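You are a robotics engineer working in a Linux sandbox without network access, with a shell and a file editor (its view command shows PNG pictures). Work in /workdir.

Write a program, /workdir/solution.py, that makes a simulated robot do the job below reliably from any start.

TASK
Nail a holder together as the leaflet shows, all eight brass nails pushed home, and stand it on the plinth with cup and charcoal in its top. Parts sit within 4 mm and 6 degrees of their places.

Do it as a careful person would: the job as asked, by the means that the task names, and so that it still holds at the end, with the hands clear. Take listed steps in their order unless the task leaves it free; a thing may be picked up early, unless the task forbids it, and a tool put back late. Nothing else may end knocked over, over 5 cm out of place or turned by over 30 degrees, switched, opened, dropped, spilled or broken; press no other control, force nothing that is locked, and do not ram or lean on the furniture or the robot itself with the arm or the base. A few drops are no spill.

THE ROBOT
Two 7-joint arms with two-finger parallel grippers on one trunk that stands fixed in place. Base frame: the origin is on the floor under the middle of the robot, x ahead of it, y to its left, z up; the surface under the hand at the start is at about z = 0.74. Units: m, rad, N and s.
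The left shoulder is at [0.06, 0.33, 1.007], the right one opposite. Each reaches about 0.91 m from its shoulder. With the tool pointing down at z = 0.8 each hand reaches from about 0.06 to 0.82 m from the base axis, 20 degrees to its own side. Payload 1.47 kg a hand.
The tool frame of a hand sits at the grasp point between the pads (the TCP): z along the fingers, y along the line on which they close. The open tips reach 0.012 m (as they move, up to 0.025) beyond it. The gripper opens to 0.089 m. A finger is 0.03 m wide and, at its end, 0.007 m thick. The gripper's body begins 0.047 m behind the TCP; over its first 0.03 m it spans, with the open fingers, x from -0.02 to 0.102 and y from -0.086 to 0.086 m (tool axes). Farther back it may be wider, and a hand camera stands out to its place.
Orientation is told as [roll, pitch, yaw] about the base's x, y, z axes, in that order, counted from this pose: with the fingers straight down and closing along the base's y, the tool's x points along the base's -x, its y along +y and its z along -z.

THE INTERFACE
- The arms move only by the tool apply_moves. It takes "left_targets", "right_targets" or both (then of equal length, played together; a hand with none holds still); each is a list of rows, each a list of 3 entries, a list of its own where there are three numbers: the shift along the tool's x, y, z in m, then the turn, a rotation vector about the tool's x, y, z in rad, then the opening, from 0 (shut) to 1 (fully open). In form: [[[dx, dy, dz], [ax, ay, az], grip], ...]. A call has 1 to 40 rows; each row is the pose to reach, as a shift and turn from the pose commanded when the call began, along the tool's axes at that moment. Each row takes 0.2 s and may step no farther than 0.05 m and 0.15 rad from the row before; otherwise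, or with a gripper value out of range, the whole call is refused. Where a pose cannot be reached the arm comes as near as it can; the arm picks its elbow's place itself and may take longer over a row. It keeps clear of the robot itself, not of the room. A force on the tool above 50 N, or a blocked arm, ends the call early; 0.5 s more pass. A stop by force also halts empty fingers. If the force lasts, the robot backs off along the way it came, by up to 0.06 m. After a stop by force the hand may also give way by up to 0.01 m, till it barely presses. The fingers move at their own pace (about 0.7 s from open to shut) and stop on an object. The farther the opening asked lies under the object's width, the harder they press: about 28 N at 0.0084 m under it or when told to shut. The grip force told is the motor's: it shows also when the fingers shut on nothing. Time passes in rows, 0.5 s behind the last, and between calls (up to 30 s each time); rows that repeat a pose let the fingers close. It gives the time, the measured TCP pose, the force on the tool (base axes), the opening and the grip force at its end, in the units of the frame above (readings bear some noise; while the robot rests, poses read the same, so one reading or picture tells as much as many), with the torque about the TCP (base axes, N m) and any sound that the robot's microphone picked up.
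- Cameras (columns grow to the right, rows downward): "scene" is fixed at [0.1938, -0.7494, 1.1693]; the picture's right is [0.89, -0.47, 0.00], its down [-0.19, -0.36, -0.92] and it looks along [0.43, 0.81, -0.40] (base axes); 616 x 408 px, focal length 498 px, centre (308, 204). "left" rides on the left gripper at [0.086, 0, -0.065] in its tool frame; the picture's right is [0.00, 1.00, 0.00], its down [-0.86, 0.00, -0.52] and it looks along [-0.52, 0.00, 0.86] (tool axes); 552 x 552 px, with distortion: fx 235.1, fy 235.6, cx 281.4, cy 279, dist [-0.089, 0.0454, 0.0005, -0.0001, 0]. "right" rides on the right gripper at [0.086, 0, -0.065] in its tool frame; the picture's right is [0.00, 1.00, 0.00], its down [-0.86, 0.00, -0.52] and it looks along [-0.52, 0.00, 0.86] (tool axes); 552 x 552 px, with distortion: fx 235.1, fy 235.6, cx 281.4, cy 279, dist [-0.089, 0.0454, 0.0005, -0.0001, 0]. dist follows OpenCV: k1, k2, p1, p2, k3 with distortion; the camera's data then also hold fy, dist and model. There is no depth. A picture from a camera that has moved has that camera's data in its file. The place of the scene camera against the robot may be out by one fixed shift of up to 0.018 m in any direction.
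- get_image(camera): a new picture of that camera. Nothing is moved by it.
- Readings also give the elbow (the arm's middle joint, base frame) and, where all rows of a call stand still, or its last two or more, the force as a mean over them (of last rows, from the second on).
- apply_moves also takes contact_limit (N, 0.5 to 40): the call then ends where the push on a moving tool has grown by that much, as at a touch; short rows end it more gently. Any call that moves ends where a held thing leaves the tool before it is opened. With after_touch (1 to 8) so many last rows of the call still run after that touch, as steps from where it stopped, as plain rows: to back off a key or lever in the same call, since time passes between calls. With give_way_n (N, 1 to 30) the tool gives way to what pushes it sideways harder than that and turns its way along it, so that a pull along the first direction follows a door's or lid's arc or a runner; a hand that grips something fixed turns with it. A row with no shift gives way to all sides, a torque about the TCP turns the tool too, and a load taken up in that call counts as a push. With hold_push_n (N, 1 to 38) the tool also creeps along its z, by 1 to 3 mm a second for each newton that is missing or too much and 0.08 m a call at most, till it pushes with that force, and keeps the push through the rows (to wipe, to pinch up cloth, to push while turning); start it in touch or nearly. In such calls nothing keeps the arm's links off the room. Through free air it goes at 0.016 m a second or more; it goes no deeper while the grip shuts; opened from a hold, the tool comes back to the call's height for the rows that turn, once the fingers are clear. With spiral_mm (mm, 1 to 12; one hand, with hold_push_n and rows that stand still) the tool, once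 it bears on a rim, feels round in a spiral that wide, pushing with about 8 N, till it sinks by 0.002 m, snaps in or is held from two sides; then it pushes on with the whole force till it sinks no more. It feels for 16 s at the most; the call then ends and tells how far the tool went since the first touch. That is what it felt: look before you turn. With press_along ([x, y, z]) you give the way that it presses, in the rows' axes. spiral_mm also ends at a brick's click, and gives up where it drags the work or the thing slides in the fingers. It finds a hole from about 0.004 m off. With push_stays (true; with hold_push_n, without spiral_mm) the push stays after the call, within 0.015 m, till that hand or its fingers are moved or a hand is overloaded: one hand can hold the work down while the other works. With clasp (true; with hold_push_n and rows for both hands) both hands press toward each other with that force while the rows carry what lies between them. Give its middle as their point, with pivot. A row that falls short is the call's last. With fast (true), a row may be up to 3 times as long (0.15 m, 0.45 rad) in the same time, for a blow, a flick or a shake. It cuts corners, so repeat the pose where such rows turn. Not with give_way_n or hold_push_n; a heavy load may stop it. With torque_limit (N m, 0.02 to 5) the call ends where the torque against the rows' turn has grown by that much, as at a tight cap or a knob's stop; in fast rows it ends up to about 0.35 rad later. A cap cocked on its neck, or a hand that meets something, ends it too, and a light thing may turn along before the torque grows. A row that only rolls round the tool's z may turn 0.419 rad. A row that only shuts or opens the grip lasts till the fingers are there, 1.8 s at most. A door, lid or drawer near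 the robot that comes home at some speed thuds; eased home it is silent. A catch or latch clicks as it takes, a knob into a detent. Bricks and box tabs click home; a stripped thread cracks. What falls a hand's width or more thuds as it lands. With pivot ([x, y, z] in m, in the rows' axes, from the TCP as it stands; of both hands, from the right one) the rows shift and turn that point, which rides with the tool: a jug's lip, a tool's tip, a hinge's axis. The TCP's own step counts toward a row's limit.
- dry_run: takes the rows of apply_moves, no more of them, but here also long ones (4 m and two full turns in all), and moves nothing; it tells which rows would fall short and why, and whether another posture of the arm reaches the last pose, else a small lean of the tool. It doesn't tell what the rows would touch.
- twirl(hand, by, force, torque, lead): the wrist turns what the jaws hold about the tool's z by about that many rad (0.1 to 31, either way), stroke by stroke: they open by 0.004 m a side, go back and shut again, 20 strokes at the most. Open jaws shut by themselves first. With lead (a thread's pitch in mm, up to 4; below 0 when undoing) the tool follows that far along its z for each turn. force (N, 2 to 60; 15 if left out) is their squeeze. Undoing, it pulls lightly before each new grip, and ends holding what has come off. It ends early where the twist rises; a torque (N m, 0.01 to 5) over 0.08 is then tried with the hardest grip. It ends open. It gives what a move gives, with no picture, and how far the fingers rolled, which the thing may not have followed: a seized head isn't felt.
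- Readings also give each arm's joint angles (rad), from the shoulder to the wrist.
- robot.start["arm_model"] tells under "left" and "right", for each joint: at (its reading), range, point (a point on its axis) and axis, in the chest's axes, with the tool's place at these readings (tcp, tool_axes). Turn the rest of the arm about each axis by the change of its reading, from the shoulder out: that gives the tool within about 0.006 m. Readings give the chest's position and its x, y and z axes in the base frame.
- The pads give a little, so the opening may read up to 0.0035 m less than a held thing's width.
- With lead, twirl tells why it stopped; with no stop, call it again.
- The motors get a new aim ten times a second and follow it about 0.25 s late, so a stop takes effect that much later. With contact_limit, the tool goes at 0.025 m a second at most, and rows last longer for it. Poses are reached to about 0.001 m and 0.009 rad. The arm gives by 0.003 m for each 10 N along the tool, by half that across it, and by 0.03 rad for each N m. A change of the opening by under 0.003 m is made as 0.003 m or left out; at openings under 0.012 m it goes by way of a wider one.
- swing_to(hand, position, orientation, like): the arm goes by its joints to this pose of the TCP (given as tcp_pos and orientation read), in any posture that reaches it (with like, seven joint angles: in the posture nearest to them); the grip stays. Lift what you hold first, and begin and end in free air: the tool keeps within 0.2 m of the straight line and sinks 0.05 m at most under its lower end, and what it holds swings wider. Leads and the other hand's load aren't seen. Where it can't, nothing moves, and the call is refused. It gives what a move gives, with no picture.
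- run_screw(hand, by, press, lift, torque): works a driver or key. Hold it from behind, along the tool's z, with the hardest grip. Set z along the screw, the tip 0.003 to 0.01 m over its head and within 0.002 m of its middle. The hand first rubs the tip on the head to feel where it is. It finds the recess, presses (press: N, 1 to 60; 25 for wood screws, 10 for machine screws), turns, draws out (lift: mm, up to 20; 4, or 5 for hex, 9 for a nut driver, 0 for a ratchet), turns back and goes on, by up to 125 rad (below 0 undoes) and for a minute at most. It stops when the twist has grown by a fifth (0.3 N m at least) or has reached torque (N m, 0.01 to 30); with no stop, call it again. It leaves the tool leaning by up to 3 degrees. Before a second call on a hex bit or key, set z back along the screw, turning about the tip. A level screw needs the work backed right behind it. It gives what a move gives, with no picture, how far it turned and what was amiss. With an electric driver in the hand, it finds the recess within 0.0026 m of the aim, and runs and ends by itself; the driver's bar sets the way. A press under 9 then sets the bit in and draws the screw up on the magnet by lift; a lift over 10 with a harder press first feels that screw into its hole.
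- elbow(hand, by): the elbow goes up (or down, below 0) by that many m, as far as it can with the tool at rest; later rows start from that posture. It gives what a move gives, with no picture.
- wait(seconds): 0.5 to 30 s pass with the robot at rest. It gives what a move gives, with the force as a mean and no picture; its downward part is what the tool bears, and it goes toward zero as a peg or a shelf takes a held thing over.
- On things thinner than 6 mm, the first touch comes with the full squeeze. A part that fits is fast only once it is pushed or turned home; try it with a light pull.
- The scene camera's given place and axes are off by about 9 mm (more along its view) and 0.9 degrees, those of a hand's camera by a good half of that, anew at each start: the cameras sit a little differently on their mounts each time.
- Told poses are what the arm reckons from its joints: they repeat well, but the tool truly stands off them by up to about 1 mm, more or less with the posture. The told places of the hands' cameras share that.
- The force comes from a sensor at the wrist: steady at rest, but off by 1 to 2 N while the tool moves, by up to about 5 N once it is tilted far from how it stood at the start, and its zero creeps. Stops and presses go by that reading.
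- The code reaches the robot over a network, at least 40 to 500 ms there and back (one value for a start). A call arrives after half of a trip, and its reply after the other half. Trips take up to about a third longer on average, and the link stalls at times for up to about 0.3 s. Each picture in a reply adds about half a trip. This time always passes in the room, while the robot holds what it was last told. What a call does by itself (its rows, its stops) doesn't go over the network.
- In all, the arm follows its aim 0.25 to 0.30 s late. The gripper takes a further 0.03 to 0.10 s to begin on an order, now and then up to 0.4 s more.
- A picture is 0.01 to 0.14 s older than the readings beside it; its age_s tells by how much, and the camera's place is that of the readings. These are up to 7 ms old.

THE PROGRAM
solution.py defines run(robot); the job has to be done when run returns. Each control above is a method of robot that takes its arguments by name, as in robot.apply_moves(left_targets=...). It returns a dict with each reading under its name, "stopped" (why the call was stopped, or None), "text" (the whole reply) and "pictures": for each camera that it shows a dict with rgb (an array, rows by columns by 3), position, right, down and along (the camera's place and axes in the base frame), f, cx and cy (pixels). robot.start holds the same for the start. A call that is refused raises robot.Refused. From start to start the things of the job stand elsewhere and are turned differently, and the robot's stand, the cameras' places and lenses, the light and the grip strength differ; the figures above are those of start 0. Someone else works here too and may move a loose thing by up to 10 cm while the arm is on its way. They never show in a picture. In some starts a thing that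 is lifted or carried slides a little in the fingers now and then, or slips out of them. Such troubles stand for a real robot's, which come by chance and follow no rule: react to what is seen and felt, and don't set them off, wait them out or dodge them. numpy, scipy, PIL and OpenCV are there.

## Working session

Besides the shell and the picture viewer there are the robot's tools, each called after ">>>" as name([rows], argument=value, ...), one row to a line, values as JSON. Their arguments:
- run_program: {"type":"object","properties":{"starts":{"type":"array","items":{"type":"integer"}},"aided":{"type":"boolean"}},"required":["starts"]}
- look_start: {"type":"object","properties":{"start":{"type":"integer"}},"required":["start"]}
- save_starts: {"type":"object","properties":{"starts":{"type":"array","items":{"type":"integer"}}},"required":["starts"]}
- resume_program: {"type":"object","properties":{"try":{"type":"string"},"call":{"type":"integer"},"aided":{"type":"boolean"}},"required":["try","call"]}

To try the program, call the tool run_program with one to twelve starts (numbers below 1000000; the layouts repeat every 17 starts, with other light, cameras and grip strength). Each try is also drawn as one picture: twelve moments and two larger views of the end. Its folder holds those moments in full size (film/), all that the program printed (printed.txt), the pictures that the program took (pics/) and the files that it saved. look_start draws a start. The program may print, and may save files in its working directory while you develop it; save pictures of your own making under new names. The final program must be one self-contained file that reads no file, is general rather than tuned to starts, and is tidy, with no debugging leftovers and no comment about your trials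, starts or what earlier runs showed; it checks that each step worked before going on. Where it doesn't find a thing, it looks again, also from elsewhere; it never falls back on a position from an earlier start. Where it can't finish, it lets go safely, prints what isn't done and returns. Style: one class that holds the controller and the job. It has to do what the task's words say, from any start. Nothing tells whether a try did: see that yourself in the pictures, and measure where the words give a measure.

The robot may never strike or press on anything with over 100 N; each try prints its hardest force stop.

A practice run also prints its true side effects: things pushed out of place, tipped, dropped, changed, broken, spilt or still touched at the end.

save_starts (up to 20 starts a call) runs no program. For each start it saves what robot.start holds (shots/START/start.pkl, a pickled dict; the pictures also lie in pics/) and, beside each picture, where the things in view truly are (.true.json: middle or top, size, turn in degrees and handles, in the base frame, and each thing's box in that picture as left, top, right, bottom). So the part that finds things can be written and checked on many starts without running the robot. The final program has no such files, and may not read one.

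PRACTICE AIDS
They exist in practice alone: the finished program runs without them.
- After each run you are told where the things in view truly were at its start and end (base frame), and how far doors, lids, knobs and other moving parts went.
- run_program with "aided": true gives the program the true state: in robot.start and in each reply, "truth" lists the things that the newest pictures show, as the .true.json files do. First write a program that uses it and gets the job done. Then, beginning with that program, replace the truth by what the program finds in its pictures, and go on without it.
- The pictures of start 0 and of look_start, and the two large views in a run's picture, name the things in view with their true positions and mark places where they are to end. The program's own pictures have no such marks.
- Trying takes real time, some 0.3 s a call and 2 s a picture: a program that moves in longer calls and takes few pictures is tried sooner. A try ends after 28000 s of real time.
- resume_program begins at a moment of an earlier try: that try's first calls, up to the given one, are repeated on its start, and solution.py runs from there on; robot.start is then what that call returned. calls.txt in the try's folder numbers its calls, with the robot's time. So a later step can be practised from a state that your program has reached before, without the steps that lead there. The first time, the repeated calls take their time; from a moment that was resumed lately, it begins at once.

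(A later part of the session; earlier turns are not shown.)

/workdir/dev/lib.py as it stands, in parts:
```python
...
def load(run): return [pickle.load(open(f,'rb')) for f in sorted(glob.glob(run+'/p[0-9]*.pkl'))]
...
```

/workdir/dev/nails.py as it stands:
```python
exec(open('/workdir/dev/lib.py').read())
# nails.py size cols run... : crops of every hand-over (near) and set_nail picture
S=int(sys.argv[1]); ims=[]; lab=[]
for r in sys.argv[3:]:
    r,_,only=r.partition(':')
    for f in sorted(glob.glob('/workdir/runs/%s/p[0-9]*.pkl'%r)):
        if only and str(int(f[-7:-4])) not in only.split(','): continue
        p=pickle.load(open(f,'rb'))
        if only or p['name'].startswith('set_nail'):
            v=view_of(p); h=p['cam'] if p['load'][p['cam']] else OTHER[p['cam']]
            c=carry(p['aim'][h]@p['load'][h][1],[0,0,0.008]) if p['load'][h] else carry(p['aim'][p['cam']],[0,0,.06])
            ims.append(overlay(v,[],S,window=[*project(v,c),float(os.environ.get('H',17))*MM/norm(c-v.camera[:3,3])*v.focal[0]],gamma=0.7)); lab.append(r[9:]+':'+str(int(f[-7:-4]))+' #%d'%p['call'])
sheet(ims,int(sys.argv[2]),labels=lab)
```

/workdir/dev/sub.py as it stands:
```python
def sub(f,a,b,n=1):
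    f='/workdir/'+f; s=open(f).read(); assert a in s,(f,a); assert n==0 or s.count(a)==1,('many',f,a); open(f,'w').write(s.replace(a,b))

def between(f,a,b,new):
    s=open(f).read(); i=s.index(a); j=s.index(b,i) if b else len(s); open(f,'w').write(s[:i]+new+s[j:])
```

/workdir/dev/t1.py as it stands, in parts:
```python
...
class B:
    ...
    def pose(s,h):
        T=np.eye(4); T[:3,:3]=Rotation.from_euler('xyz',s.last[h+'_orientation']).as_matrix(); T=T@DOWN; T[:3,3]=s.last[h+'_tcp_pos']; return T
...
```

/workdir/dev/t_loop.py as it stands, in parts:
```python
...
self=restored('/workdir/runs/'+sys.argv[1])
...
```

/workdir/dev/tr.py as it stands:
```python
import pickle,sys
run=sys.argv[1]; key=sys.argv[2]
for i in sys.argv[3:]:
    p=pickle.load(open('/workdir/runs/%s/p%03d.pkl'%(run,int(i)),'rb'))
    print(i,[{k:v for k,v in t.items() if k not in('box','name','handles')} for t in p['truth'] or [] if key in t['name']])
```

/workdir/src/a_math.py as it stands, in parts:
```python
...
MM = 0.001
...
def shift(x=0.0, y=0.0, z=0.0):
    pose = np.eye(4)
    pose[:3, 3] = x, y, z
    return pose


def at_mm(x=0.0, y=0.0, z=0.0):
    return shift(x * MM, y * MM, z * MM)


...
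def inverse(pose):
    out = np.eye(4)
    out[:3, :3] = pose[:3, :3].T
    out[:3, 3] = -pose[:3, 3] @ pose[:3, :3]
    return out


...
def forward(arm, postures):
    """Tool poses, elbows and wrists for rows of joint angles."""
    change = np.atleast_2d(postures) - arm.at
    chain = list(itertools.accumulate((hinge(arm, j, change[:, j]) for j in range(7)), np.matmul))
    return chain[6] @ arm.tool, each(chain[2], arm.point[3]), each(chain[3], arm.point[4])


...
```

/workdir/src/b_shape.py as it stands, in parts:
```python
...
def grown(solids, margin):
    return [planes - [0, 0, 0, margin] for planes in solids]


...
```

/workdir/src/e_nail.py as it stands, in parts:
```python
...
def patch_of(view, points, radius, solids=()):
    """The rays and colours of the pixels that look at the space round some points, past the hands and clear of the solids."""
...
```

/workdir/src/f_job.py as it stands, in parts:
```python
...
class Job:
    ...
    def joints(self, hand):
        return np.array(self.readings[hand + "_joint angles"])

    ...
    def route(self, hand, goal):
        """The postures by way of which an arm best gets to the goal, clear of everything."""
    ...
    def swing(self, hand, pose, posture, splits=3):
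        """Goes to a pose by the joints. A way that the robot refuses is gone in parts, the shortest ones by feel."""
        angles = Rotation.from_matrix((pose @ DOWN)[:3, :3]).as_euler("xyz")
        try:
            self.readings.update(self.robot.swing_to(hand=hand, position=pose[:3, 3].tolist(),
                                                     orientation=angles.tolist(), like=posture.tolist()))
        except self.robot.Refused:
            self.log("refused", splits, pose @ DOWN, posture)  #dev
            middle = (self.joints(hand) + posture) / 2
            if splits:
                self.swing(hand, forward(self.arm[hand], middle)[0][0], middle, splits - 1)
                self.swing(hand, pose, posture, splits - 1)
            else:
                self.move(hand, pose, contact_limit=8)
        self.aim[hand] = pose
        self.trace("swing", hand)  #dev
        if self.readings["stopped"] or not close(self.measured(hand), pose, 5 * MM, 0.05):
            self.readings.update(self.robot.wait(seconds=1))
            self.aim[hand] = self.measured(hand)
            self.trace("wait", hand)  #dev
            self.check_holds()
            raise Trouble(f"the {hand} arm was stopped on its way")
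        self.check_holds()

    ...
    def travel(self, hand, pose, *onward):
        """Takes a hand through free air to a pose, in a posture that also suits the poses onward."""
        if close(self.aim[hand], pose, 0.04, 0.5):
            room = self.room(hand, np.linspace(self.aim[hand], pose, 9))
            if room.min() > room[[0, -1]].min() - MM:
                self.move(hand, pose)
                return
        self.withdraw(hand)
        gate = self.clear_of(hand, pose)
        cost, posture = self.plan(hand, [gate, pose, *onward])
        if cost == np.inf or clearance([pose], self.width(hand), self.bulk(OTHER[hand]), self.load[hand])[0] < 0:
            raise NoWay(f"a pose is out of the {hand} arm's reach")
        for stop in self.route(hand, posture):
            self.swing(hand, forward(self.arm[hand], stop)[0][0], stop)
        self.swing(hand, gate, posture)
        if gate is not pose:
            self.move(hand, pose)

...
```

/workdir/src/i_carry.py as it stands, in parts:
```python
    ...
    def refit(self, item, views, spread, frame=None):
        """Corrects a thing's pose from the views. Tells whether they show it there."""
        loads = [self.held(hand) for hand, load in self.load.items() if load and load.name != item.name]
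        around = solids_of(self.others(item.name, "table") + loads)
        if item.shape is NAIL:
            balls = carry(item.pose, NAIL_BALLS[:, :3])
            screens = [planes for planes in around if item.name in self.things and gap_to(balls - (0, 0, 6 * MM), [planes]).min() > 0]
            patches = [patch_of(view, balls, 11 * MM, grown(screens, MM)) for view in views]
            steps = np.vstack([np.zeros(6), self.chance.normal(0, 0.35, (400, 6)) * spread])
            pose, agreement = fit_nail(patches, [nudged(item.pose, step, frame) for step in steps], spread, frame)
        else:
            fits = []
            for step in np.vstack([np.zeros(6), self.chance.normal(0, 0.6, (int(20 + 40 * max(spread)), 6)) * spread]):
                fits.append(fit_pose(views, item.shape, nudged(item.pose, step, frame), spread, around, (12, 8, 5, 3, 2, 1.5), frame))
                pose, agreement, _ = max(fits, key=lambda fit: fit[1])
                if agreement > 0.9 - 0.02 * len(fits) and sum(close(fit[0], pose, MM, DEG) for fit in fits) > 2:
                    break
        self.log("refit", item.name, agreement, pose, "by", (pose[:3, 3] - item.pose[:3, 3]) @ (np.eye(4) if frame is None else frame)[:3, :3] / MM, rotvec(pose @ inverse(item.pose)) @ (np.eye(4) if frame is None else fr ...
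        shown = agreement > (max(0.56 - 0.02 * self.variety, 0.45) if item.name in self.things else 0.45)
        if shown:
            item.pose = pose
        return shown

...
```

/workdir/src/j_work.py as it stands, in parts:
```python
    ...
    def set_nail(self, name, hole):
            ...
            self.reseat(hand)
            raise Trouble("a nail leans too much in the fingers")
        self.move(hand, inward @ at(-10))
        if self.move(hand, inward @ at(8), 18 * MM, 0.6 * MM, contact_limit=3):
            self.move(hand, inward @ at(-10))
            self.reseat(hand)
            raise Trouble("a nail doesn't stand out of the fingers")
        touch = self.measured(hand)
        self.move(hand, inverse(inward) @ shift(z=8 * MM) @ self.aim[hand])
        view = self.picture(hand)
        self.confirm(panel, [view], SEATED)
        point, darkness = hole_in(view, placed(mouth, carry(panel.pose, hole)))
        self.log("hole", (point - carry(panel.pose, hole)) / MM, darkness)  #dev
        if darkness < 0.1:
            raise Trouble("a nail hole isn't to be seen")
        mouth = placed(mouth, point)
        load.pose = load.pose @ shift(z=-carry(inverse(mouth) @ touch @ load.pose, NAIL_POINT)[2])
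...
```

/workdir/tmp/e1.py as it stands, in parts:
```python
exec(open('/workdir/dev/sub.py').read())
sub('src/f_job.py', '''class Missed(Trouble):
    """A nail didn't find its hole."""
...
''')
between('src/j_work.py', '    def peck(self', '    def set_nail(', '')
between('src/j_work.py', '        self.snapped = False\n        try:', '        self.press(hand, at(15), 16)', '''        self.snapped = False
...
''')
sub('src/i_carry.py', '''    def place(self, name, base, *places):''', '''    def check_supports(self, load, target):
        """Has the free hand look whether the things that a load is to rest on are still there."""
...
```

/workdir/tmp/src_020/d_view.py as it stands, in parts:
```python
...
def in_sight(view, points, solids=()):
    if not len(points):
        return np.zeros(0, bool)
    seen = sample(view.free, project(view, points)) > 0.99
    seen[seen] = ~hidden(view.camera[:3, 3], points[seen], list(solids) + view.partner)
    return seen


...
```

```bash
cd /workdir && cat > tmp/e.py <<'EOF'
exec(open('/workdir/dev/sub.py').read())
sub('src/f_job.py','''        for stop in self.route(hand, posture):
            self.swing(hand, forward(self.arm[hand], stop)[0][0], stop)
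''','''        stops = self.route(hand, posture)
        while len(stops):
            self.swing(hand, forward(self.arm[hand], stops)[0][0], stops[0])
            stops = stops[1:] if abs(self.joints(hand) - stops[0]).max() < 0.2 else self.route(hand, posture)
''')
sub('src/f_job.py','''        self.trace("swing", hand)  #dev
''','''        self.trace("swing", hand)  #dev
        if abs(self.joints(hand) - posture).max() > 0.1: self.log("  . unlike", (self.joints(hand) - posture).round(2))  #dev
''')
sub('src/i_carry.py','''            patches = [patch_of(view, balls, 11 * MM, grown(screens, MM)) for view in views]
''','''            if screens and not any(in_sight(view, balls, grown(screens, MM)).mean() > 0.6 for view in views):
                return True
            patches = [patch_of(view, balls, 11 * MM, grown(screens, MM)) for view in views]
''')
sub('src/i_carry.py','''Tells whether they show it there."""''','''Tells whether they show it there; a hidden nail is taken on trust."""''')
EOF
python3 tmp/e.py; grep -h " hole " runs/029_start63/log.txt runs/029_start46/log.txt; dev/L 029_start63 428 447 220; grep -n "def in_sight" -A12 src/d_view.py
```

```text
#109 237s hole [-0.5986 0.3007 -0.0353] 0.2879
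#164 339s hole [-0.5785 -0.1554 -0.0348] 0.2272
#435 984s hole [-0.3986 0.1024 -0.0243] 0.0386
#435 984s TROUBLE a nail hole isn't to be seen 
#444 1001s hole [-0.9975 -0.2039 -0.0588] 0.0418
#444 1001s TROUBLE a nail hole isn't to be seen 
#512 1140s hole [-0.9648 0.257 -0.0563] 0.2446
#737 1606s hole [-1.0972 -0.3025 -0.0676] 0.2802
#870 1862s hole [-0.8981 0.2018 -0.0522] 0.2874
#943 1992s hole [-0.939 -0.3537 -0.0571] 0.2564
#1273 2664s hole [-0.7978 0.2036 -0.0462] 0.2662
#1346 2797s hole [-0.1989 -0.4004 -0.0087] 0.0286
#1346 2797s TROUBLE a nail hole isn't to be seen 
#1355 2814s hole [-0.5974 2.4004 -0.0349] 0.017
#1355 2814s TROUBLE a nail hole isn't to be seen 
#1362 2827s hole [-0.0091 -0.4122 -0.0006] 0.1432
#109 230s hole [-0.6995 0.1976 -0.0413] 0.2513
#165 328s hole [-0.5518 -0.2537 -0.0343] 0.1419
#613 1389s hole [-1.3002 -0.0579 -0.0775] 0.2583
#690 1528s hole [-0.8969 -0.2069 -0.0525] 0.2357
#836 1817s hole [-0.5993 0.1991 -0.0352] 0.2321
#908 1949s hole [-0.5983 -0.2015 -0.0371] 0.2657
#1050 2204s hole [-0.432 -0.5594 -0.0215] 0.1229
#1428 2980s hole [-0.6977 -0.203 -0.0451] 0.2489
#428 972s swing l <[758.2 190.9 924.6] [10.6 -2.2 -140.5]> e [-0.4 0.3 -0.1] F [-0.2 -0.1 -0.1] w 9.2 27.6 q [0.2 0.9 -0 0.9 0.2 1.2 0.8]
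#429 974s swing l <[775.1 211.2 911] [0 11.2 179.5]> e [0.2 -0.2 0.3] F [-0.3 -0.2 -0.4] w 9.2 28 q [0.2 0.8 0 1 -0 1.1 0.2]
#430 975s move l <[776.6 211.3 890.2] [0.1 11.2 179.7]> e [-0.3 -0 -0.6] F [0.1 0.1 -0.3] w 9.2 27.8
#431 975s pic 97 l set_nail<nail
#431 975s refit keyhole panel 1 0.862 <[733.3 246.1 834.2] [0 -3.4 0.1]> by [-0.4143 -0.3759 0.5249] [0.1753 0.0448 0.4661] 3
#431 975s refit nail 1 0.7147 <[781.4 210.4 869.9] [-176.2 17.6 -86.7]> by [0.3444 0.8818 -0.0316] [18.0468 -0 -0] True
#432 978s move l <[777.1 218.2 890.1] [18.3 11.4 179.8]> e [0.2 -0.4 0.7] F [-0.3 0.5 0] w 9.2 28.3
#433 982s move l <[777.2 218.6 880] [18.2 11.4 179.8]> e [-0.8 0 8.6] F [-0.1 -0.1 0.3] w 9.2 27.8 stopped in row 20 (left hand): CONTACT
#434 984s move l <[777.1 211.9 887.7] [18.1 11.4 179.8]> e [-0.3 0.3 -0.3] F [-0.4 -0.1 -0.9] w 9.2 27.6
#435 984s pic 98 l set_nail<nail
#435 984s refit keyhole panel 1 0.8623 <[733.4 246.1 834.3] [0.1 -3.4 0.2]> by [0.0845 -0.0072 0.159] [0.0303 0.0522 0.1176] 4
#435 984s hole [-0.3986 0.1024 -0.0243] 0.0386
#435 984s TROUBLE a nail hole isn't to be seen 
#435 984s === STATE 435 trouble
#436 986s move l <[777.4 211.7 908.2] [18.1 11.4 179.8]> e [0 0.1 0.2] F [-0.3 0.1 -0.3] w 9.2 28.1
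#437 989s swing r <[473.6 -116.3 949] [8.9 31.5 -56.1]> e [0.2 0.1 0.4] F [0.7 0 -0.7] w 14 0.3 q [-0.7 0 0.9 2.1 0.6 1.1 -2.2]
#438 991s swing r <[420 -299.9 960.3] [0.1 0.2 -44.8]> e [0 0.1 0.3] F [0.8 0 -0.4] w 14 0.1 q [-0 -0.4 0.1 2.4 0.1 1.1 -2.3]
#438 991s fetch nail 1 left 0.0 g3 left 1.9 g3
#439 993s move l <[777 218.4 890.4] [18.1 11.4 -179.7]> e [0.1 -0.1 0.5] F [-0.3 -0.3 -0.2] w 9.2 27.8
#440 993s pic 99 l set_nail<nail
#440 993s refit keyhole panel 1 0.8472 <[733.6 246.2 834] [0.3 -3.6 0]> by [0.1548 0.1327 -0.2676] [0.182 -0.2003 -0.1614] 3
#440 993s refit nail 1 0.8266 <[781.9 211.8 871.2] [-176.6 -3.1 -90.4]> by [0.242 -0.736 -0.0218] [-3.0614 -0 -0] True
#441 995s move l <[776.8 217.3 890.4] [14.8 11.6 -179.8]> e [0.2 0.6 0] F [0.1 -0.1 -0.5] w 9.2 27.6
#442 1000s move l <[777.1 216.8 880.5] [14.8 11.6 -179.8]> e [-0.5 0.1 8.1] F [0 -0.2 0.5] w 9.2 27.9 stopped in row 23 (left hand): CONTACT
#443 1001s move l <[777.3 209.3 888] [14.8 11.4 -179.8]> e [0.1 -0.4 -0.5] F [0 0.2 -1.1] w 9.2 27.6
#444 1001s pic 100 l set_nail<nail
#444 1001s refit keyhole panel 1 0.8566 <[733.5 246.1 834.3] [0.3 -3.4 0.1]> by [-0.0735 -0.1216 0.2865] [0.0077 0.1435 0.06] 3
#444 1001s hole [-0.9975 -0.2039 -0.0588] 0.0418
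#444 1001s TROUBLE a nail hole isn't to be seen 
#444 1001s === STATE 444 trouble
#445 1004s move l <[756 216.6 907.7] [14.9 11.4 -179.8]> e [-0.2 -0.7 -0.8] F [-0.1 0.1 -0.6] w 9.2 27.8
#445 1004s aside nail 1 left 0 3
#446 1008s swing l <[602.8 122.9 897.9] [21.5 8 129]> e [-0.2 0.2 0.5] F [0.5 -0.1 -0.4] w 9.2 28 q [0 0.5 0.3 1.5 0.3 1.2 -0.8]
#447 1010s swing l <[563.5 137.9 810.7] [14.8 11.4 135.1]> e [-0 0.1 0.7] F [-0.2 -0.4 -0.5] w 9.2 27.5 q [0 0.4 0.3 2 0.3 0.7 -0.8]
39:def in_sight(view, points, solids=()):
40-    if not len(points):
41-        return np.zeros(0, bool)
42-    seen = sample(view.free, project(view, points)) > 0.99
43-    seen[seen] = ~hidden(view.camera[:3, 3], points[seen], list(solids) + view.partner)
44-    return seen
45-
46-
47-def visible_edges(view, samples, pose, solids):
48-    points = carry(pose, samples.points)
49-    facing = dot(samples.faces @ pose[:3, :3].T, unit(view.camera[:3, 3] - points)[:, None])
50-    index = np.flatnonzero(facing.max(1) > 0.12)
51-    return index[in_sight(view, points[index], solids)]
```

```bash
cd /workdir && grep "pic.*set_nail" runs/029_start63/log.txt | awk '{print $1,$5}' | tr '\n' ' '; dev/L 029_start63 1340 1363 200 | grep "move\|hole"; H=25 python3 dev/nails.py 400 3 029_start63:97,98,100,283,285,287
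```

```text
#105 25 #109 26 #160 30 #164 31 #431 97 #435 98 #440 99 #444 100 #508 115 #512 116 #733 181 #737 182 #866 199 #870 200 #939 206 #943 207 #1269 293 #1273 294 #1342 300 #1346 301 #1351 302 #1355 303 #1358 304 #1362 305 #1341 2788s move l <[777.6 131.7 890.6] [0.5 11.1 -179.8]> e [0.2 0.3 0] F [0.3 -0.8 -1.1] w 9.2 27.4
#1342 2788s refit keyhole panel 2 0.8387 <[733.7 95.6 833.8] [-0.2 -3.4 -0]> by [-0.5179 -0.2751 -0.3227] [0.1526 -0.1036 -0.161] 4
#1343 2790s move l <[777.4 138.7 888.9] [18.7 11.4 -179.9]> e [-0.7 0 -0.5] F [0.3 -0.4 -1.5] w 9.2 28.2
#1344 2796s move l <[778.4 138.1 879.6] [18.7 11.5 -179.8]> e [-0.7 -0.4 8.2] F [0.6 -0.6 -0.4] w 9.2 28.2 stopped in row 23 (left hand): CONTACT
#1345 2797s move l <[778.2 145.5 887.2] [18.7 11.4 -179.8]> e [-0.5 -0.1 -0.4] F [0.2 -0.5 -1.2] w 9.2 27.6
#1346 2797s refit keyhole panel 2 0.7935 <[734.5 95.9 834] [0.1 -3.8 -0]> by [0.8015 0.2783 0.296] [0.3543 -0.4113 0.0279] 6
#1346 2797s hole [-0.1989 -0.4004 -0.0087] 0.0286
#1346 2797s TROUBLE a nail hole isn't to be seen 
#1347 2799s move l <[778.5 145 912.4] [18.6 11.4 -179.9]> e [-0.2 -0.6 -0.2] F [-0.1 -0.9 -1.3] w 9.2 28.5
#1350 2806s move l <[777.8 138 889.9] [18.2 11.8 -179.9]> e [-0.2 -0.1 -0.2] F [0.5 -0.6 -0.7] w 9.2 27.8
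#1351 2806s refit keyhole panel 2 0.8398 <[734.2 96.2 834] [0.1 -3.6 -0.1]> by [-0.3076 0.2472 -0.0696] [-0.0438 0.1593 -0.0598] 4
#1352 2807s move l <[777.9 137.9 890.4] [17.5 11.7 -180]> e [0.2 0.1 0.2] F [0.4 -1.1 -1] w 9.2 28
#1353 2813s move l <[778.9 137.5 879.9] [17.5 11.7 -180]> e [0 -0.4 7.7] F [0.5 -0.6 -0.5] w 9.2 28.5 stopped in row 24 (left hand): CONTACT
#1354 2814s move l <[778.3 143.7 886.8] [17.5 11.6 179.9]> e [-0.1 -1.2 -1.1] F [0.4 -0.7 -1.2] w 9.2 27.8
#1355 2814s refit keyhole panel 2 0.8101 <[734.1 95.8 833.6] [0 -3.3 -0.3]> by [-0.1131 -0.3602 -0.3361] [-0.0435 0.3586 -0.216] 5
#1355 2814s hole [-0.5974 2.4004 -0.0349] 0.017
#1355 2814s TROUBLE a nail hole isn't to be seen 
#1356 2816s move l <[778.2 144.2 907.1] [17.5 11.7 -180]> e [-0.2 -0.7 -0.8] F [0.4 -0.6 -1] w 9.2 27.4
#1357 2818s move l <[780 137.9 889.8] [16.7 11.5 164.6]> e [0.1 -0.3 0.4] F [0.6 -0.6 -0.8] w 9.2 27.8
#1358 2818s refit keyhole panel 2 0.849 <[734 95.7 833.8] [0.1 -3.5 -0.2]> by [-0.17 -0.0896 0.1462] [0.0545 -0.2034 0.0907] 3
#1359 2820s move l <[779.1 137.4 888.6] [17.2 11.3 164.7]> e [0.2 -0.6 -0.8] F [0.4 -0.7 -1.4] w 9.2 27.9
#1360 2825s move l <[779.5 137.5 879.7] [17.2 11.2 164.7]> e [-0.4 -0.5 8.3] F [0.6 -0.6 -0.6] w 9.2 28.2 stopped in row 21 (left hand): CONTACT
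#1361 2827s move l <[779.4 144.3 888.3] [17.2 11.2 164.7]> e [-0.1 -0.7 0.6] F [0.4 -0.5 -1.2] w 9.2 28.1
#1362 2827s refit keyhole panel 2 0.8494 <[733.9 95.6 833.5] [0.1 -3.5 -0.2]> by [-0.0498 -0.0627 -0.3237] [0.0324 -0.0143 0.0513] 3
#1362 2827s hole [-0.0091 -0.4122 -0.0006] 0.1432
#1363 2829s move l <[780.7 143.7 883.1] [17.2 11.2 164.7]> e [0.6 -0.9 0.9] F [0.3 -0.6 -0.9] w 9.2 27.5
```

```bash
cd /workdir && H=25 python3 dev/nails.py 400 3 029_start63:97,98,100,301,303,305
```

```text
(no output)
```

View /workdir/tmp/m.png

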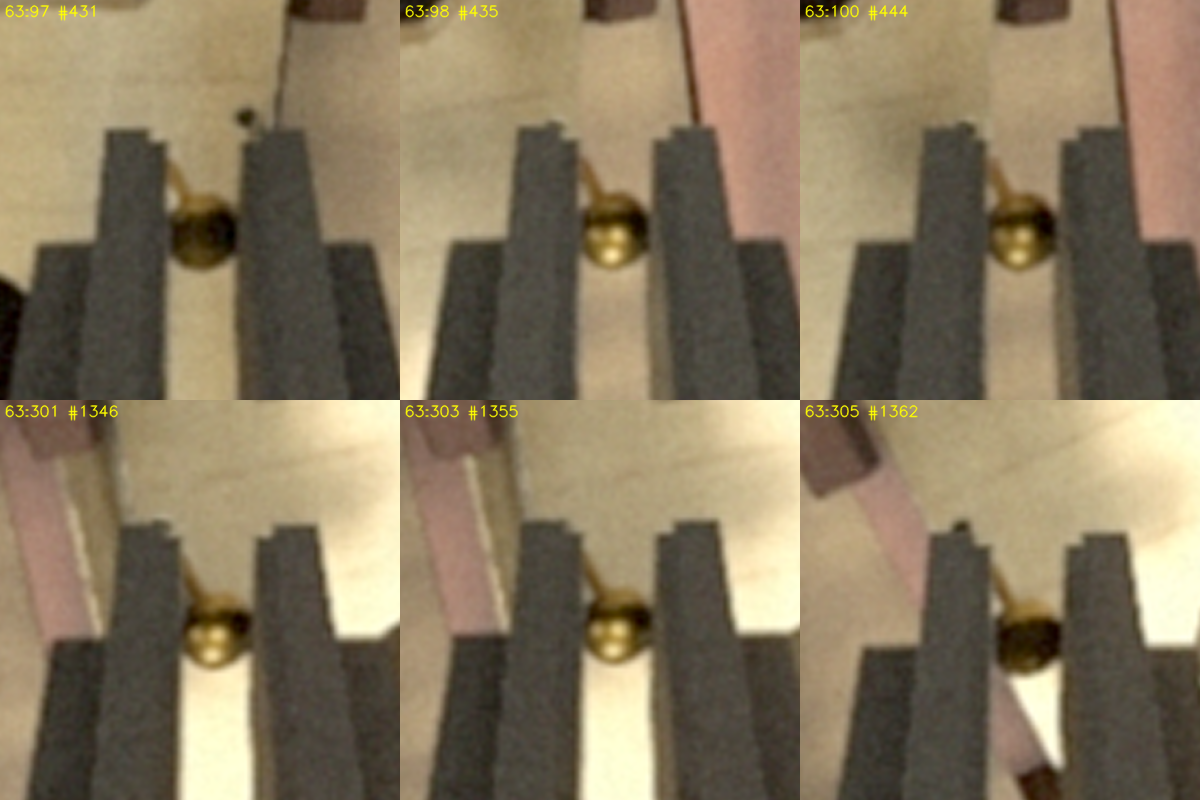

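```bash
cd /workdir && cat > tmp/e.py <<'EOF'
exec(open('/workdir/dev/sub.py').read())
sub('src/j_work.py','inverse(inward) @ shift(z=8 * MM) @ self.aim[hand]','inverse(inward) @ at_mm(z=8 + 20 * abs(load.pose[1, 2])) @ self.aim[hand]')
EOF
python3 tmp/e.py; dev/L 029_start50 505 537 230 | grep -v "  press "; dev/L 029_start45 655 667 230; dev/L 029_start46 745 757 230
```

```text
#505 925s move l <[582.1 -38 866.2] [1.1 3.5 -179.8]> e [-0.4 0.4 5.6] F [0.3 0.2 0.7] w 9 28.1 stops so far: 1, the hardest at 50 N stopped in row 10 (left hand): CONTACT
#506 926s move l <[582.2 -38.9 866.2] [1.2 3.6 -179.8]> e [-0.1 -0.1 3] F [-0.8 0.7 5.1] w 9 27.7 stops so far: 1, the hardest at 50 N
#507 927s move l <[583.2 -39.1 866] [1.3 3.7 -179.8]> e [0.8 -0.8 5.8] F [-1.7 1 8] w 9 28 stops so far: 1, the hardest at 50 N
#508 928s move l <[582.4 -38.2 866.2] [1.1 3.5 -179.8]> e [0.3 0.2 0.3] F [0.6 -0.1 0.9] w 9 27.7 stops so far: 1, the hardest at 50 N
#508 928s peck again
#509 930s move l <[582.4 -38.3 866.2] [1.1 3.5 -179.8]> e [-0.1 0.1 5.6] F [0.3 0.2 0.7] w 9 27.4 stops so far: 1, the hardest at 50 N stopped in row 4 (left hand): CONTACT
#510 931s move l <[582.2 -38.8 866.1] [1.2 3.6 -179.8]> e [0.2 -0.3 3.2] F [-1 0.8 4.9] w 9 27.9 stops so far: 1, the hardest at 50 N
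#511 932s move l <[582.5 -39 865.9] [1.4 3.7 -179.8]> e [0.4 -0.9 6] F [-1.7 0.6 8.2] w 9 27.9 stops so far: 1, the hardest at 50 N
#512 933s move l <[584 -38.9 865.6] [1.5 4 -179.8]> e [2.1 -1.5 8.7] F [-0.4 -0.2 10.2] w 9 28.5 stops so far: 1, the hardest at 50 N
#513 934s move l <[583.9 -38.5 865.5] [1.6 4.3 -179.7]> e [3.6 -1.6 11.7] F [0.9 0 12.5] w 9 27.6 stops so far: 1, the hardest at 50 N
#514 936s move l <[582.8 -38.6 863.4] [1.7 4.5 -179.7]> e [4.1 -1.8 12.7] F [1.4 0.1 13.9] w 8.6 27.7 stops so far: 1, the hardest at 50 N
#515 937s move l <[581.4 -38.5 860.6] [1.7 4.4 -179.7]> e [3 -1.9 12.9] F [0.6 0.4 14.5] w 8.6 27.9 stops so far: 1, the hardest at 50 N
#516 938s move l <[581.7 -38.2 860.4] [1.1 3.5 -179.8]> e [-0.7 0.2 -0.3] F [-0.8 0.3 1.1] w 8.6 27.5 stops so far: 1, the hardest at 50 N
#516 938s pushed to [0.1695 -0.7752 15.127] [-0.8 0.3 1.1]
#517 939s move l <[583.2 -38.2 860.5] [1.1 3.5 -179.8]> e [0.8 0.2 -0.2] F [-0.1 0 0] w 16.4 0.1 stops so far: 1, the hardest at 50 N
#518 940s move l <[581.1 -38 883.4] [1.1 3.5 -179.8]> e [0.1 0.4 -0.1] F [-0.1 0.1 -0.1] w 16.4 0 stops so far: 1, the hardest at 50 N
#519 941s move l <[581 -38.2 881.5] [0 3.6 -179.8]> e [0.4 0.6 -0.2] F [-0.1 0.1 0.3] w 16.4 0 stops so far: 1, the hardest at 50 N
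#520 942s move l <[581 -38.2 881.6] [0 3.6 -179.8]> e [0.4 0.6 -0.1] F [-0.2 0.2 0.3] w 0 20.1 stops so far: 1, the hardest at 50 N
#521 946s move l <[581.4 -38.7 871.4] [-0.1 3.6 -179.8]> e [-0.6 0.1 12.7] F [-0.1 0.2 1] w 0 20 stops so far: 1, the hardest at 50 N stopped in row 17 (left hand): CONTACT
#522 947s move l <[581.6 -38.5 871] [0 3.8 -179.8]> e [0.3 0.4 2.6] F [0 0.7 4.3] w 0 20.1 stops so far: 1, the hardest at 50 N
#523 949s move l <[581.8 -39 870.9] [0 3.8 -179.8]> e [0.7 0.2 5.5] F [-1.9 2 7.5] w 0 20.7 stops so far: 1, the hardest at 50 N
#524 950s move l <[581.9 -39.2 870.9] [0.1 4 -179.8]> e [1.1 -0.2 8.6] F [-2.8 2 11.3] w 0 20.5 stops so far: 1, the hardest at 50 N
#525 951s move l <[581.9 -39.2 870.9] [0.2 4.1 -179.8]> e [1.5 -0.6 11.6] F [-2.7 2.3 14.4] w 0 20.2 stops so far: 1, the hardest at 50 N
#526 952s move l <[581.9 -39.3 870.8] [0.3 4.2 -179.7]> e [2 -1.1 14.5] F [-4.6 3.7 18.5] w 0 19.6 stops so far: 1, the hardest at 50 N
#527 953s move l <[581.9 -39.1 870.7] [0.4 4.4 -179.7]> e [2.4 -1.4 17.5] F [-5 4.2 21.4] w 0 20.2 stops so far: 1, the hardest at 50 N
#528 955s move l <[582 -39.4 870.7] [0.5 4.6 -179.7]> e [2.9 -2 20.5] F [-5.5 3.8 24.7] w 0 20.6 stops so far: 1, the hardest at 50 N
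#529 956s move l <[582 -39.6 870.7] [0.7 4.8 -179.8]> e [3.5 -2.8 23.5] F [-6.2 3.4 29.1] w 0 20.4 stops so far: 1, the hardest at 50 N
#530 957s move l <[582 -39.7 870.7] [0.8 5 -179.8]> e [4 -3.7 26.6] F [-5.8 3.9 32.6] w 0 19.8 stops so far: 1, the hardest at 50 N
#531 958s move l <[581.9 -39.6 870.6] [0.9 5.2 -179.8]> e [4.4 -4.5 29.5] F [-6.9 3.8 36.4] w 0 20.2 stops so far: 1, the hardest at 50 N
#532 960s move l <[581.9 -39.5 870.6] [1 5.2 -179.8]> e [4.8 -5.2 32.5] F [-8.8 4.6 40.2] w 0 20.6 stops so far: 1, the hardest at 50 N
#533 962s move l <[581.6 -38.6 871.4] [-0.1 3.6 -179.8]> e [0.3 0.2 0.8] F [0.3 0.2 1.4] w 0 20.7 stops so far: 1, the hardest at 50 N
#533 962s pressed to 12.6589 [0.3 0.2 1.4] False
#534 963s move l <[580.5 -38.2 889.1] [0 3.6 -179.8]> e [0.3 0.6 0.4] F [0.1 0 0.3] w 0 20.1 stops so far: 1, the hardest at 50 N
#535 964s move l <[580.5 -38.2 889.2] [0 3.6 -179.8]> e [0.3 0.6 0.5] F [-0.1 0.1 0.3] w 88.9 0 stops so far: 1, the hardest at 50 N
#535 964s TROUBLE a nail is loose 
#535 964s === STATE 535 trouble
#536 968s swing l <[420.3 299.1 960.3] [0 -0.1 -179.8]> e [0.3 -0.9 0.3] F [0.1 0 0] w 88.9 0 q [0.2 -0.4 -0.1 2.4 -0 1.1 0.1] stops so far: 1, the hardest at 50 N
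#536 968s fetch fallen nail 10 left 0.0 g1 left 0.0 g1
#537 980s swing l <[582.4 -38.4 905.2] [-3.4 1.1 105.3]> e [0.7 0.4 0.5] F [0 0.1 0.2] w 88.9 0.1 q [0.6 0.6 0 1.4 -0.1 1.1 -0.6] stops so far: 1, the hardest at 50 N
#655 1327s move r <[560.2 44.6 865.3] [-0.1 -9.8 -179.7]> e [0.1 -0.7 -0.3] F [-0.8 -0.8 -1.4] w 88.8 0.1
#656 1330s move r <[560.1 44.9 825.9] [-0.1 -9.8 -179.7]> e [0 -0.4 0.3] F [-0.8 -0.8 -1.1] w 88.8 0.1
#657 1332s move r <[560.4 45 825.7] [-0.1 -9.8 -179.7]> e [0.3 -0.3 0.1] F [-0.8 -0.7 0.6] w 81.2 27.1
#658 1337s move r <[560.3 45.3 920.2] [-0.1 -9.9 -179.7]> e [0.2 -0 -0.4] F [-0.6 -0.6 -3] w 81.2 27.1
#659 1338s move r <[559.7 44.5 934.4] [-0.1 -10 -179.7]> e [-0.4 -0.8 -1.2] F [-0.5 -0.6 -3.6] w 81.2 26.9
#660 1342s swing r <[559.2 1.2 961.5] [-20.6 -11.6 -160.4]> e [-0.1 -1 -0.3] F [-0.9 -0.4 -2.8] w 81.2 26.6 q [0.3 0.6 0.2 1.3 0.3 1.4 0.1]
#661 1346s swing r <[632.2 -143.2 867.8] [0.9 79.7 -67.3]> e [0.3 -0.9 0] F [-0.9 -0.6 -2] w 81.2 26.8 q [-0.3 1.1 0.3 1.1 0.9 1.7 -2.2]
#662 1347s move r <[632.5 -142.2 852.9] [0.9 80.1 -67.3]> e [0.6 0.1 0.1] F [-1.3 -1 -1.5] w 81.2 26.8
#663 1347s pic 90 r place<persist
#663 1347s refit holder 0.7356 <[623 -119.4 875.5] [18.8 -89.7 93]> by [-0.4605 -0.246 0.2391] [0.0021 -0.3489 0.2453] 27
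#663 1347s refit plinth 0.8447 <[619.8 -113.1 738.9] [0.1 0.2 111.3]> by [-3.0326 6.493 -0.4187] [-0.128 0.0381 -0.5204] 24
#664 1352s move r <[628.9 -135.4 848] [0.4 80 -68.3]> e [-0.2 0.2 0.3] F [-1.2 -0.7 -1.5] w 81.2 26.5
#665 1354s move r <[629.2 -135.6 831.6] [0.9 80 -67.7]> e [0.1 0 26.4] F [-0.7 -0.5 -0.3] w 81.2 27.2 stopped in row 2 (right hand): CONTACT
#666 1355s move r <[629.2 -136.9 847.8] [0.2 80 -68.5]> e [0.1 -1.3 0.1] F [-1 -0.9 -1.6] w 81.2 26.9
#666 1355s TROUBLE the holder doesn't come to rest where it should 
#666 1355s === STATE 666 trouble
#667 1356s move r <[629.2 -135.8 867.5] [0.2 80 -68.5]> e [0.1 -0.2 -0.2] F [-0.9 -0.7 -1.7] w 81.2 27.4
#745 1629s move r <[681.1 -13.8 895.3] [-72.8 -46.9 157.5]> e [-0.2 0.1 -0.2] F [-5.9 1.8 -0.5] w 7.7 24.8
#746 1630s move l <[688.5 28.2 939.5] [74.1 -42.5 -159]> e [0.6 -0.1 0.4] F [-0.3 -0.9 1] w 88.8 0
#747 1632s move l <[676.1 96 953.2] [74.1 -42.6 -158.9]> e [0.3 0.2 0] F [-0.8 -1.4 1.6] w 88.8 0.1
#748 1634s swing l <[420.1 300 960] [0 -0.1 -179.9]> e [0.1 0 0] F [-1 0.2 1.2] w 88.8 0.2 q [-0 -0.4 0.1 2.4 0 1.1 0]
#749 1638s swing r <[686.8 8.9 941.4] [-41.3 -25.8 159.9]> e [-0 0.2 -0.2] F [-2.6 1.6 -2] w 7.7 24.7 q [0.1 0.8 0.3 1.2 0.7 1.1 0.5]
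#750 1640s swing r <[670.9 19.7 972.7] [-19.3 9.7 165.2]> e [0.5 -1.1 -1.1] F [-1.3 -0.5 -1.9] w 7.7 25.1 q [0.5 0.6 0 1.4 0.2 0.9 0.6]
#751 1642s swing r <[721.1 58.8 941.8] [-0.3 30.1 175]> e [0.3 -0.4 0.1] F [-0.9 -1.7 -2] w 7.7 25 q [0.7 0.8 -0.2 1.1 -0.2 0.8 0.8]
#752 1643s move r <[721 58.1 928.6] [-0.3 30.2 175]> e [0.2 -1.1 1.9] F [-0.9 -1.7 -1.6] w 7.7 25.3
#753 1643s pic 170 r place<persist
#753 1643s refit trough 0.7711 <[732.9 95.7 900.5] [-179.9 -0.2 -0.5]> by [0.0407 -0.6077 -1.6238] [-0.2532 -0.0227 0.2237] 7
#753 1643s base 0.7374 <[0.2 -0.5 0] [-0 -0 -0.1]>
#754 1646s move r <[721.7 57.4 920.6] [-0.2 30 175.6]> e [0.1 -0.6 0.4] F [-1.3 -1.6 -2.1] w 7.7 24.8
#755 1652s move r <[721.7 57.7 824.2] [-0.2 30 175.4]> e [0.1 -0.3 1.5] F [-0.9 -0.2 0.2] w 7.7 24.4
#756 1654s move r <[722.1 58 919.6] [-0.1 30 175.6]> e [0.5 0 -0.6] F [-0.9 -1.5 -2.2] w 7.7 25.3
#756 1654s TROUBLE the trough doesn't come to rest where it should 
#756 1654s === STATE 756 trouble
#757 1656s move r <[721.6 58.1 940.7] [-0.2 30 175.6]> e [0 0.1 0.5] F [-1.2 -1.4 -2.3] w 7.7 24.8
```

```bash
cd /workdir && dev/G 029_start45 640 690 200 | grep -v "  press "; python3 dev/tr.py 029_start45 plinth 87 88 90 91; grep -h "refit plinth" runs/029*/log.txt | cut -c1-140;  grep -B4 -m1 "hardest" runs/029_start50/log.txt | cut -c1-260
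```

```text
#645 1300s pressed to 5.42 [-0.6 -1.1 1.2] True
#646 1301s === STEP 
#646 1301s === STEP 
#651 1316s refit plinth 0.78 <[622.8 -119.6 739.3] [0 0.1 111.8]> by[0.03 0.01 -0.07] [-0.07 0.02 0.07] 6
#651 1316s === STEP stand the holder on the plinth
#651 1316s fetch holder right 0.5 g5 right 2.0 g5
#654 1325s refit holder 0.74 <[583.5 45.5 801.1] [0.1 -0.1 0.1]> by[-0.12 -0.60 0.28] [-0.00 0.03 0.02] 10
#663 1347s refit holder 0.73 <[623 -119.4 875.5] [18.8 -89.7 93]> by[-0.46 -0.24 0.23] [0.00 -0.34 0.24] 27
#663 1347s refit plinth 0.84 <[619.8 -113.1 738.9] [0.1 0.2 111.3]> by[-3.03 6.49 -0.41] [-0.12 0.03 -0.52] 24
#666 1355s TROUBLE the holder doesn't come to rest where it should 
#674 1370s refit holder 0.62 <[420.7 -272.9 940] [0.2 -9.1 89.5]> by[0.31 1.04 -0.43] [0.04 -0.68 0.41] 25
#674 1370s fetch holder right 0.0 g276 right 2.5 g276
#680 1388s refit holder 0.70 <[618.7 -112.4 875.2] [43.9 -89.6 67.4]> by[-0.50 -1.03 0.69] [0.20 -0.07 0.29] 18
#680 1388s refit plinth 0.89 <[621.2 -119.6 739.2] [0.1 0.2 111.6]> by[1.44 -6.47 0.26] [0.00 -0.01 0.36] 25
#686 1402s refit plinth 0.79 <[620.8 -119.1 739.3] [0.1 0.1 111.8]> by[-0.35 0.54 0.10] [0.07 0.01 0.13] 6
#686 1402s sits holder 0.74 <[0.3 -0.5 1.1] [-0.4 0.1 0]>
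#686 1402s === STEP hang the cup in the holder
#686 1402s fetch cup right 0.4 g18 right 1.0 g18
87 [{'centre': [0.622, -0.12, 0.76], 'size': [0.092, 0.092, 0.041], 'yaw': -68.0, 'tilt': 0, 'foot_top_z': [0.74, 0.781]}]
88 [{'centre': [0.622, -0.12, 0.76], 'size': [0.092, 0.092, 0.041], 'yaw': -68.0, 'tilt': 0, 'foot_top_z': [0.74, 0.781]}]
90 [{'centre': [0.622, -0.12, 0.76], 'size': [0.092, 0.092, 0.041], 'yaw': -68.0, 'tilt': 0, 'foot_top_z': [0.74, 0.781]}]
91 [{'centre': [0.622, -0.12, 0.76], 'size': [0.092, 0.092, 0.041], 'yaw': -68.0, 'tilt': 0, 'foot_top_z': [0.74, 0.781]}]
#601 1058s refit plinth 0.7861 <[552.7 -187.9 740.1] [0.1 0 102.9]> by [-0.1784 0.1444 0.4146] [0.0101 0.0813 0.2425] 6
#614 1086s refit plinth 0.8402 <[553.2 -188 739.5] [0.1 -0 102.9]> by [0.5082 -0.0345 -0.572] [-0.0005 0.057 -0.0636] 4
#620 1098s refit plinth 0.7911 <[552.9 -187.6 739] [0.2 -0.1 102.8]> by [-0.2814 0.3446 -0.5112] [0.0376 0.0719 -0.036] 6
#634 1213s refit plinth 0.7328 <[575.5 -227 740.1] [0.1 0.1 84.1]> by [-0.1913 -0.0889 0.2963] [-0.1027 0.0824 0.0739] 9
#646 1245s refit plinth 0.757 <[576.3 -228 740.1] [-0 0.2 83.7]> by [0.7358 -0.9987 0.0274] [-0.0465 -0.0646 -0.3433] 8
#652 1260s refit plinth 0.7567 <[575.2 -227.5 740] [-0 0.2 84.8]> by [-1.0699 0.5626 -0.1357] [0.0021 0.0005 1.0961] 8
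#651 1316s refit plinth 0.789 <[622.8 -119.6 739.3] [0 0.1 111.8]> by [0.0373 0.0175 -0.0763] [-0.0767 0.0282 0.072] 6
#663 1347s refit plinth 0.8447 <[619.8 -113.1 738.9] [0.1 0.2 111.3]> by [-3.0326 6.493 -0.4187] [-0.128 0.0381 -0.5204] 24
#680 1388s refit plinth 0.8917 <[621.2 -119.6 739.2] [0.1 0.2 111.6]> by [1.4443 -6.478 0.26] [0.0045 -0.0174 0.3612] 25
#686 1402s refit plinth 0.7964 <[620.8 -119.1 739.3] [0.1 0.1 111.8]> by [-0.3563 0.5494 0.1055] [0.071 0.0113 0.1364] 6
#1467 3048s refit plinth 0.8155 <[739.7 -66.6 739.4] [-0 -0 17.6]> by [-2.1377 -2.328 0.4281] [0.0072 0.0061 1.3897] 5
#1497 3112s refit plinth 0.7892 <[740 -66.8 739] [-0 -0.1 17.5]> by [0.2492 -0.2053 -0.3712] [0.0257 -0.077 -0.1083] 6
#1504 3124s refit plinth 0.821 <[740.2 -66.8 739.1] [-0 -0.1 17.6]> by [0.2457 0.0013 0.0343] [-0.0097 -0.0419 0.072] 4
#827 1668s refit plinth 0.7967 <[615.3 -1.8 740] [0.1 0 80.3]> by [-0.0068 -0.1474 0.2514] [-0.0185 0.0677 0.0201] 6
#863 1744s refit plinth 0.6643 <[615.3 -1.6 740.1] [0.1 0.1 80.5]> by [0.0183 0.1569 0.03] [-0.0855 0.0278 0.126] 12
#870 1757s refit plinth 0.6188 <[615.3 -1.3 741.3] [0 0 80.1]> by [-0.0046 0.2863 1.2175] [0.0662 -0.0678 -0.3425] 18
#792 1406s refit plinth 0.7479 <[570.9 -371.6 739.9] [0 0 79.4]> by [-0.1052 0.1799 -0.5477] [-0.0075 0.0237 -0.0316] 8
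#805 1434s refit plinth 0 <[570.9 -371.6 739.9] [0 0 79.4]> by [0 0 0] [0 0 0] 25
#824 1485s refit plinth 0 <[572.2 -371.3 740.2] [0 0.1 79.6]> by [0 0 0] [0 0 0] 25
#830 1494s refit plinth 0.6621 <[571.9 -371.6 739] [0 0.1 79.4]> by [-0.253 -0.3477 -1.147] [-0.0617 0.0156 -0.2197] 12
#726 1355s refit plinth 0.8052 <[662.1 -138.6 739.8] [0.1 0 70.2]> by [-0.2434 -0.0554 0.1669] [-0.0172 0.0634 0.0615] 5
#740 1387s refit plinth 0.7591 <[661.8 -137.7 739.8] [0.2 -0 71]> by [-0.2635 0.8472 -0.0235] [0.0857 0.0616 0.7927] 23
#746 1401s refit plinth 0.7739 <[661.8 -136.8 739.6] [0.2 -0.1 70.2]> by [0.029 0.884 -0.1469] [0.0476 -0.0123 -0.8261] 7
#712 1563s refit plinth 0.8124 <[503.7 -114.6 739.1] [0 -0 162.8]> by [0.0905 -0.0417 -0.1507] [0.0032 -0.0006 -0.1168] 5
#742 1635s refit plinth 0.893 <[503.7 -114.7 738.6] [0.1 0.1 162.8]> by [-0.0513 -0.1226 -0.4657] [-0.1177 -0.0661 -0.0139] 3
#749 1650s refit plinth 0.8676 <[503.9 -114.8 738.3] [0 -0.1 163]> by [0.2731 -0.0844 -0.2651] [0.0987 0.1237 0.1483] 3
#656 1233s refit plinth 0.8315 <[579.6 -48.7 739.3] [0 0.1 25.1]> by [0.2564 0.2479 -0.2402] [-0.002 0.0613 -0.1572] 4
#673 1272s refit plinth 0.7128 <[580.1 -48.5 739.7] [-0 0.1 25.5]> by [0.5376 0.2104 0.3349] [-0.0659 -0.0268 0.4108] 10
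#679 1284s refit plinth 0.7065 <[580.8 -48.2 739.3] [-0.1 -0 25.6]> by [0.6949 0.2196 -0.3798] [-0.0069 -0.0732 0.0921] 10
#1424 2931s refit plinth 0.8146 <[741.1 -64.9 740.1] [-0 -0 16.3]> by [-0.4601 0.0146 0.6158] [0.0118 -0.0333 0.011] 5
#1458 3002s refit plinth 0.7074 <[741 -64.8 739.4] [-0.1 0.1 16.7]> by [-0.11 0.08 -0.7005] [-0.1412 0.0615 0.3741] 10
#1465 3016s refit plinth 0.7125 <[741.2 -64.2 739.4] [-0.1 0 16.5]> by [0.2234 0.5296 -0.0498] [-0.001 -0.0008 -0.132] 10
#303 589s   . move l <[681.2 103.6 868.7] [0.3 4.4 -180]> e [1 -1.4 15.7] F [-8.5 1.8 20.6] w 0 22.4
#303 589s    press 3.7003 [-0.2311 0.2301 -0.0153] 20.5925 [6.986 -1.7552]
#304 590s   . move l <[681.2 103.6 868.7] [0.3 4.4 -180]> e [1 -1.6 18.7] F [-10.8 2.7 24.6] w 0 21.9
#304 590s    press 3.7003 [-0.2311 0.2301 -0.0153] 24.7331 [9.0218 -2.6462]
#305 592s   . move l <[681.1 103.3 869.3] [0.1 3.9 -180]> e [0.1 -0.5 0.6] F [-1.2 0.5 1.8] w 0 22.5 stops so far: 1, the hardest at 50 N stopped in row 5 (left hand): the force on the tool passed its limit at 50 N (the readings are from after the stop); the c
```

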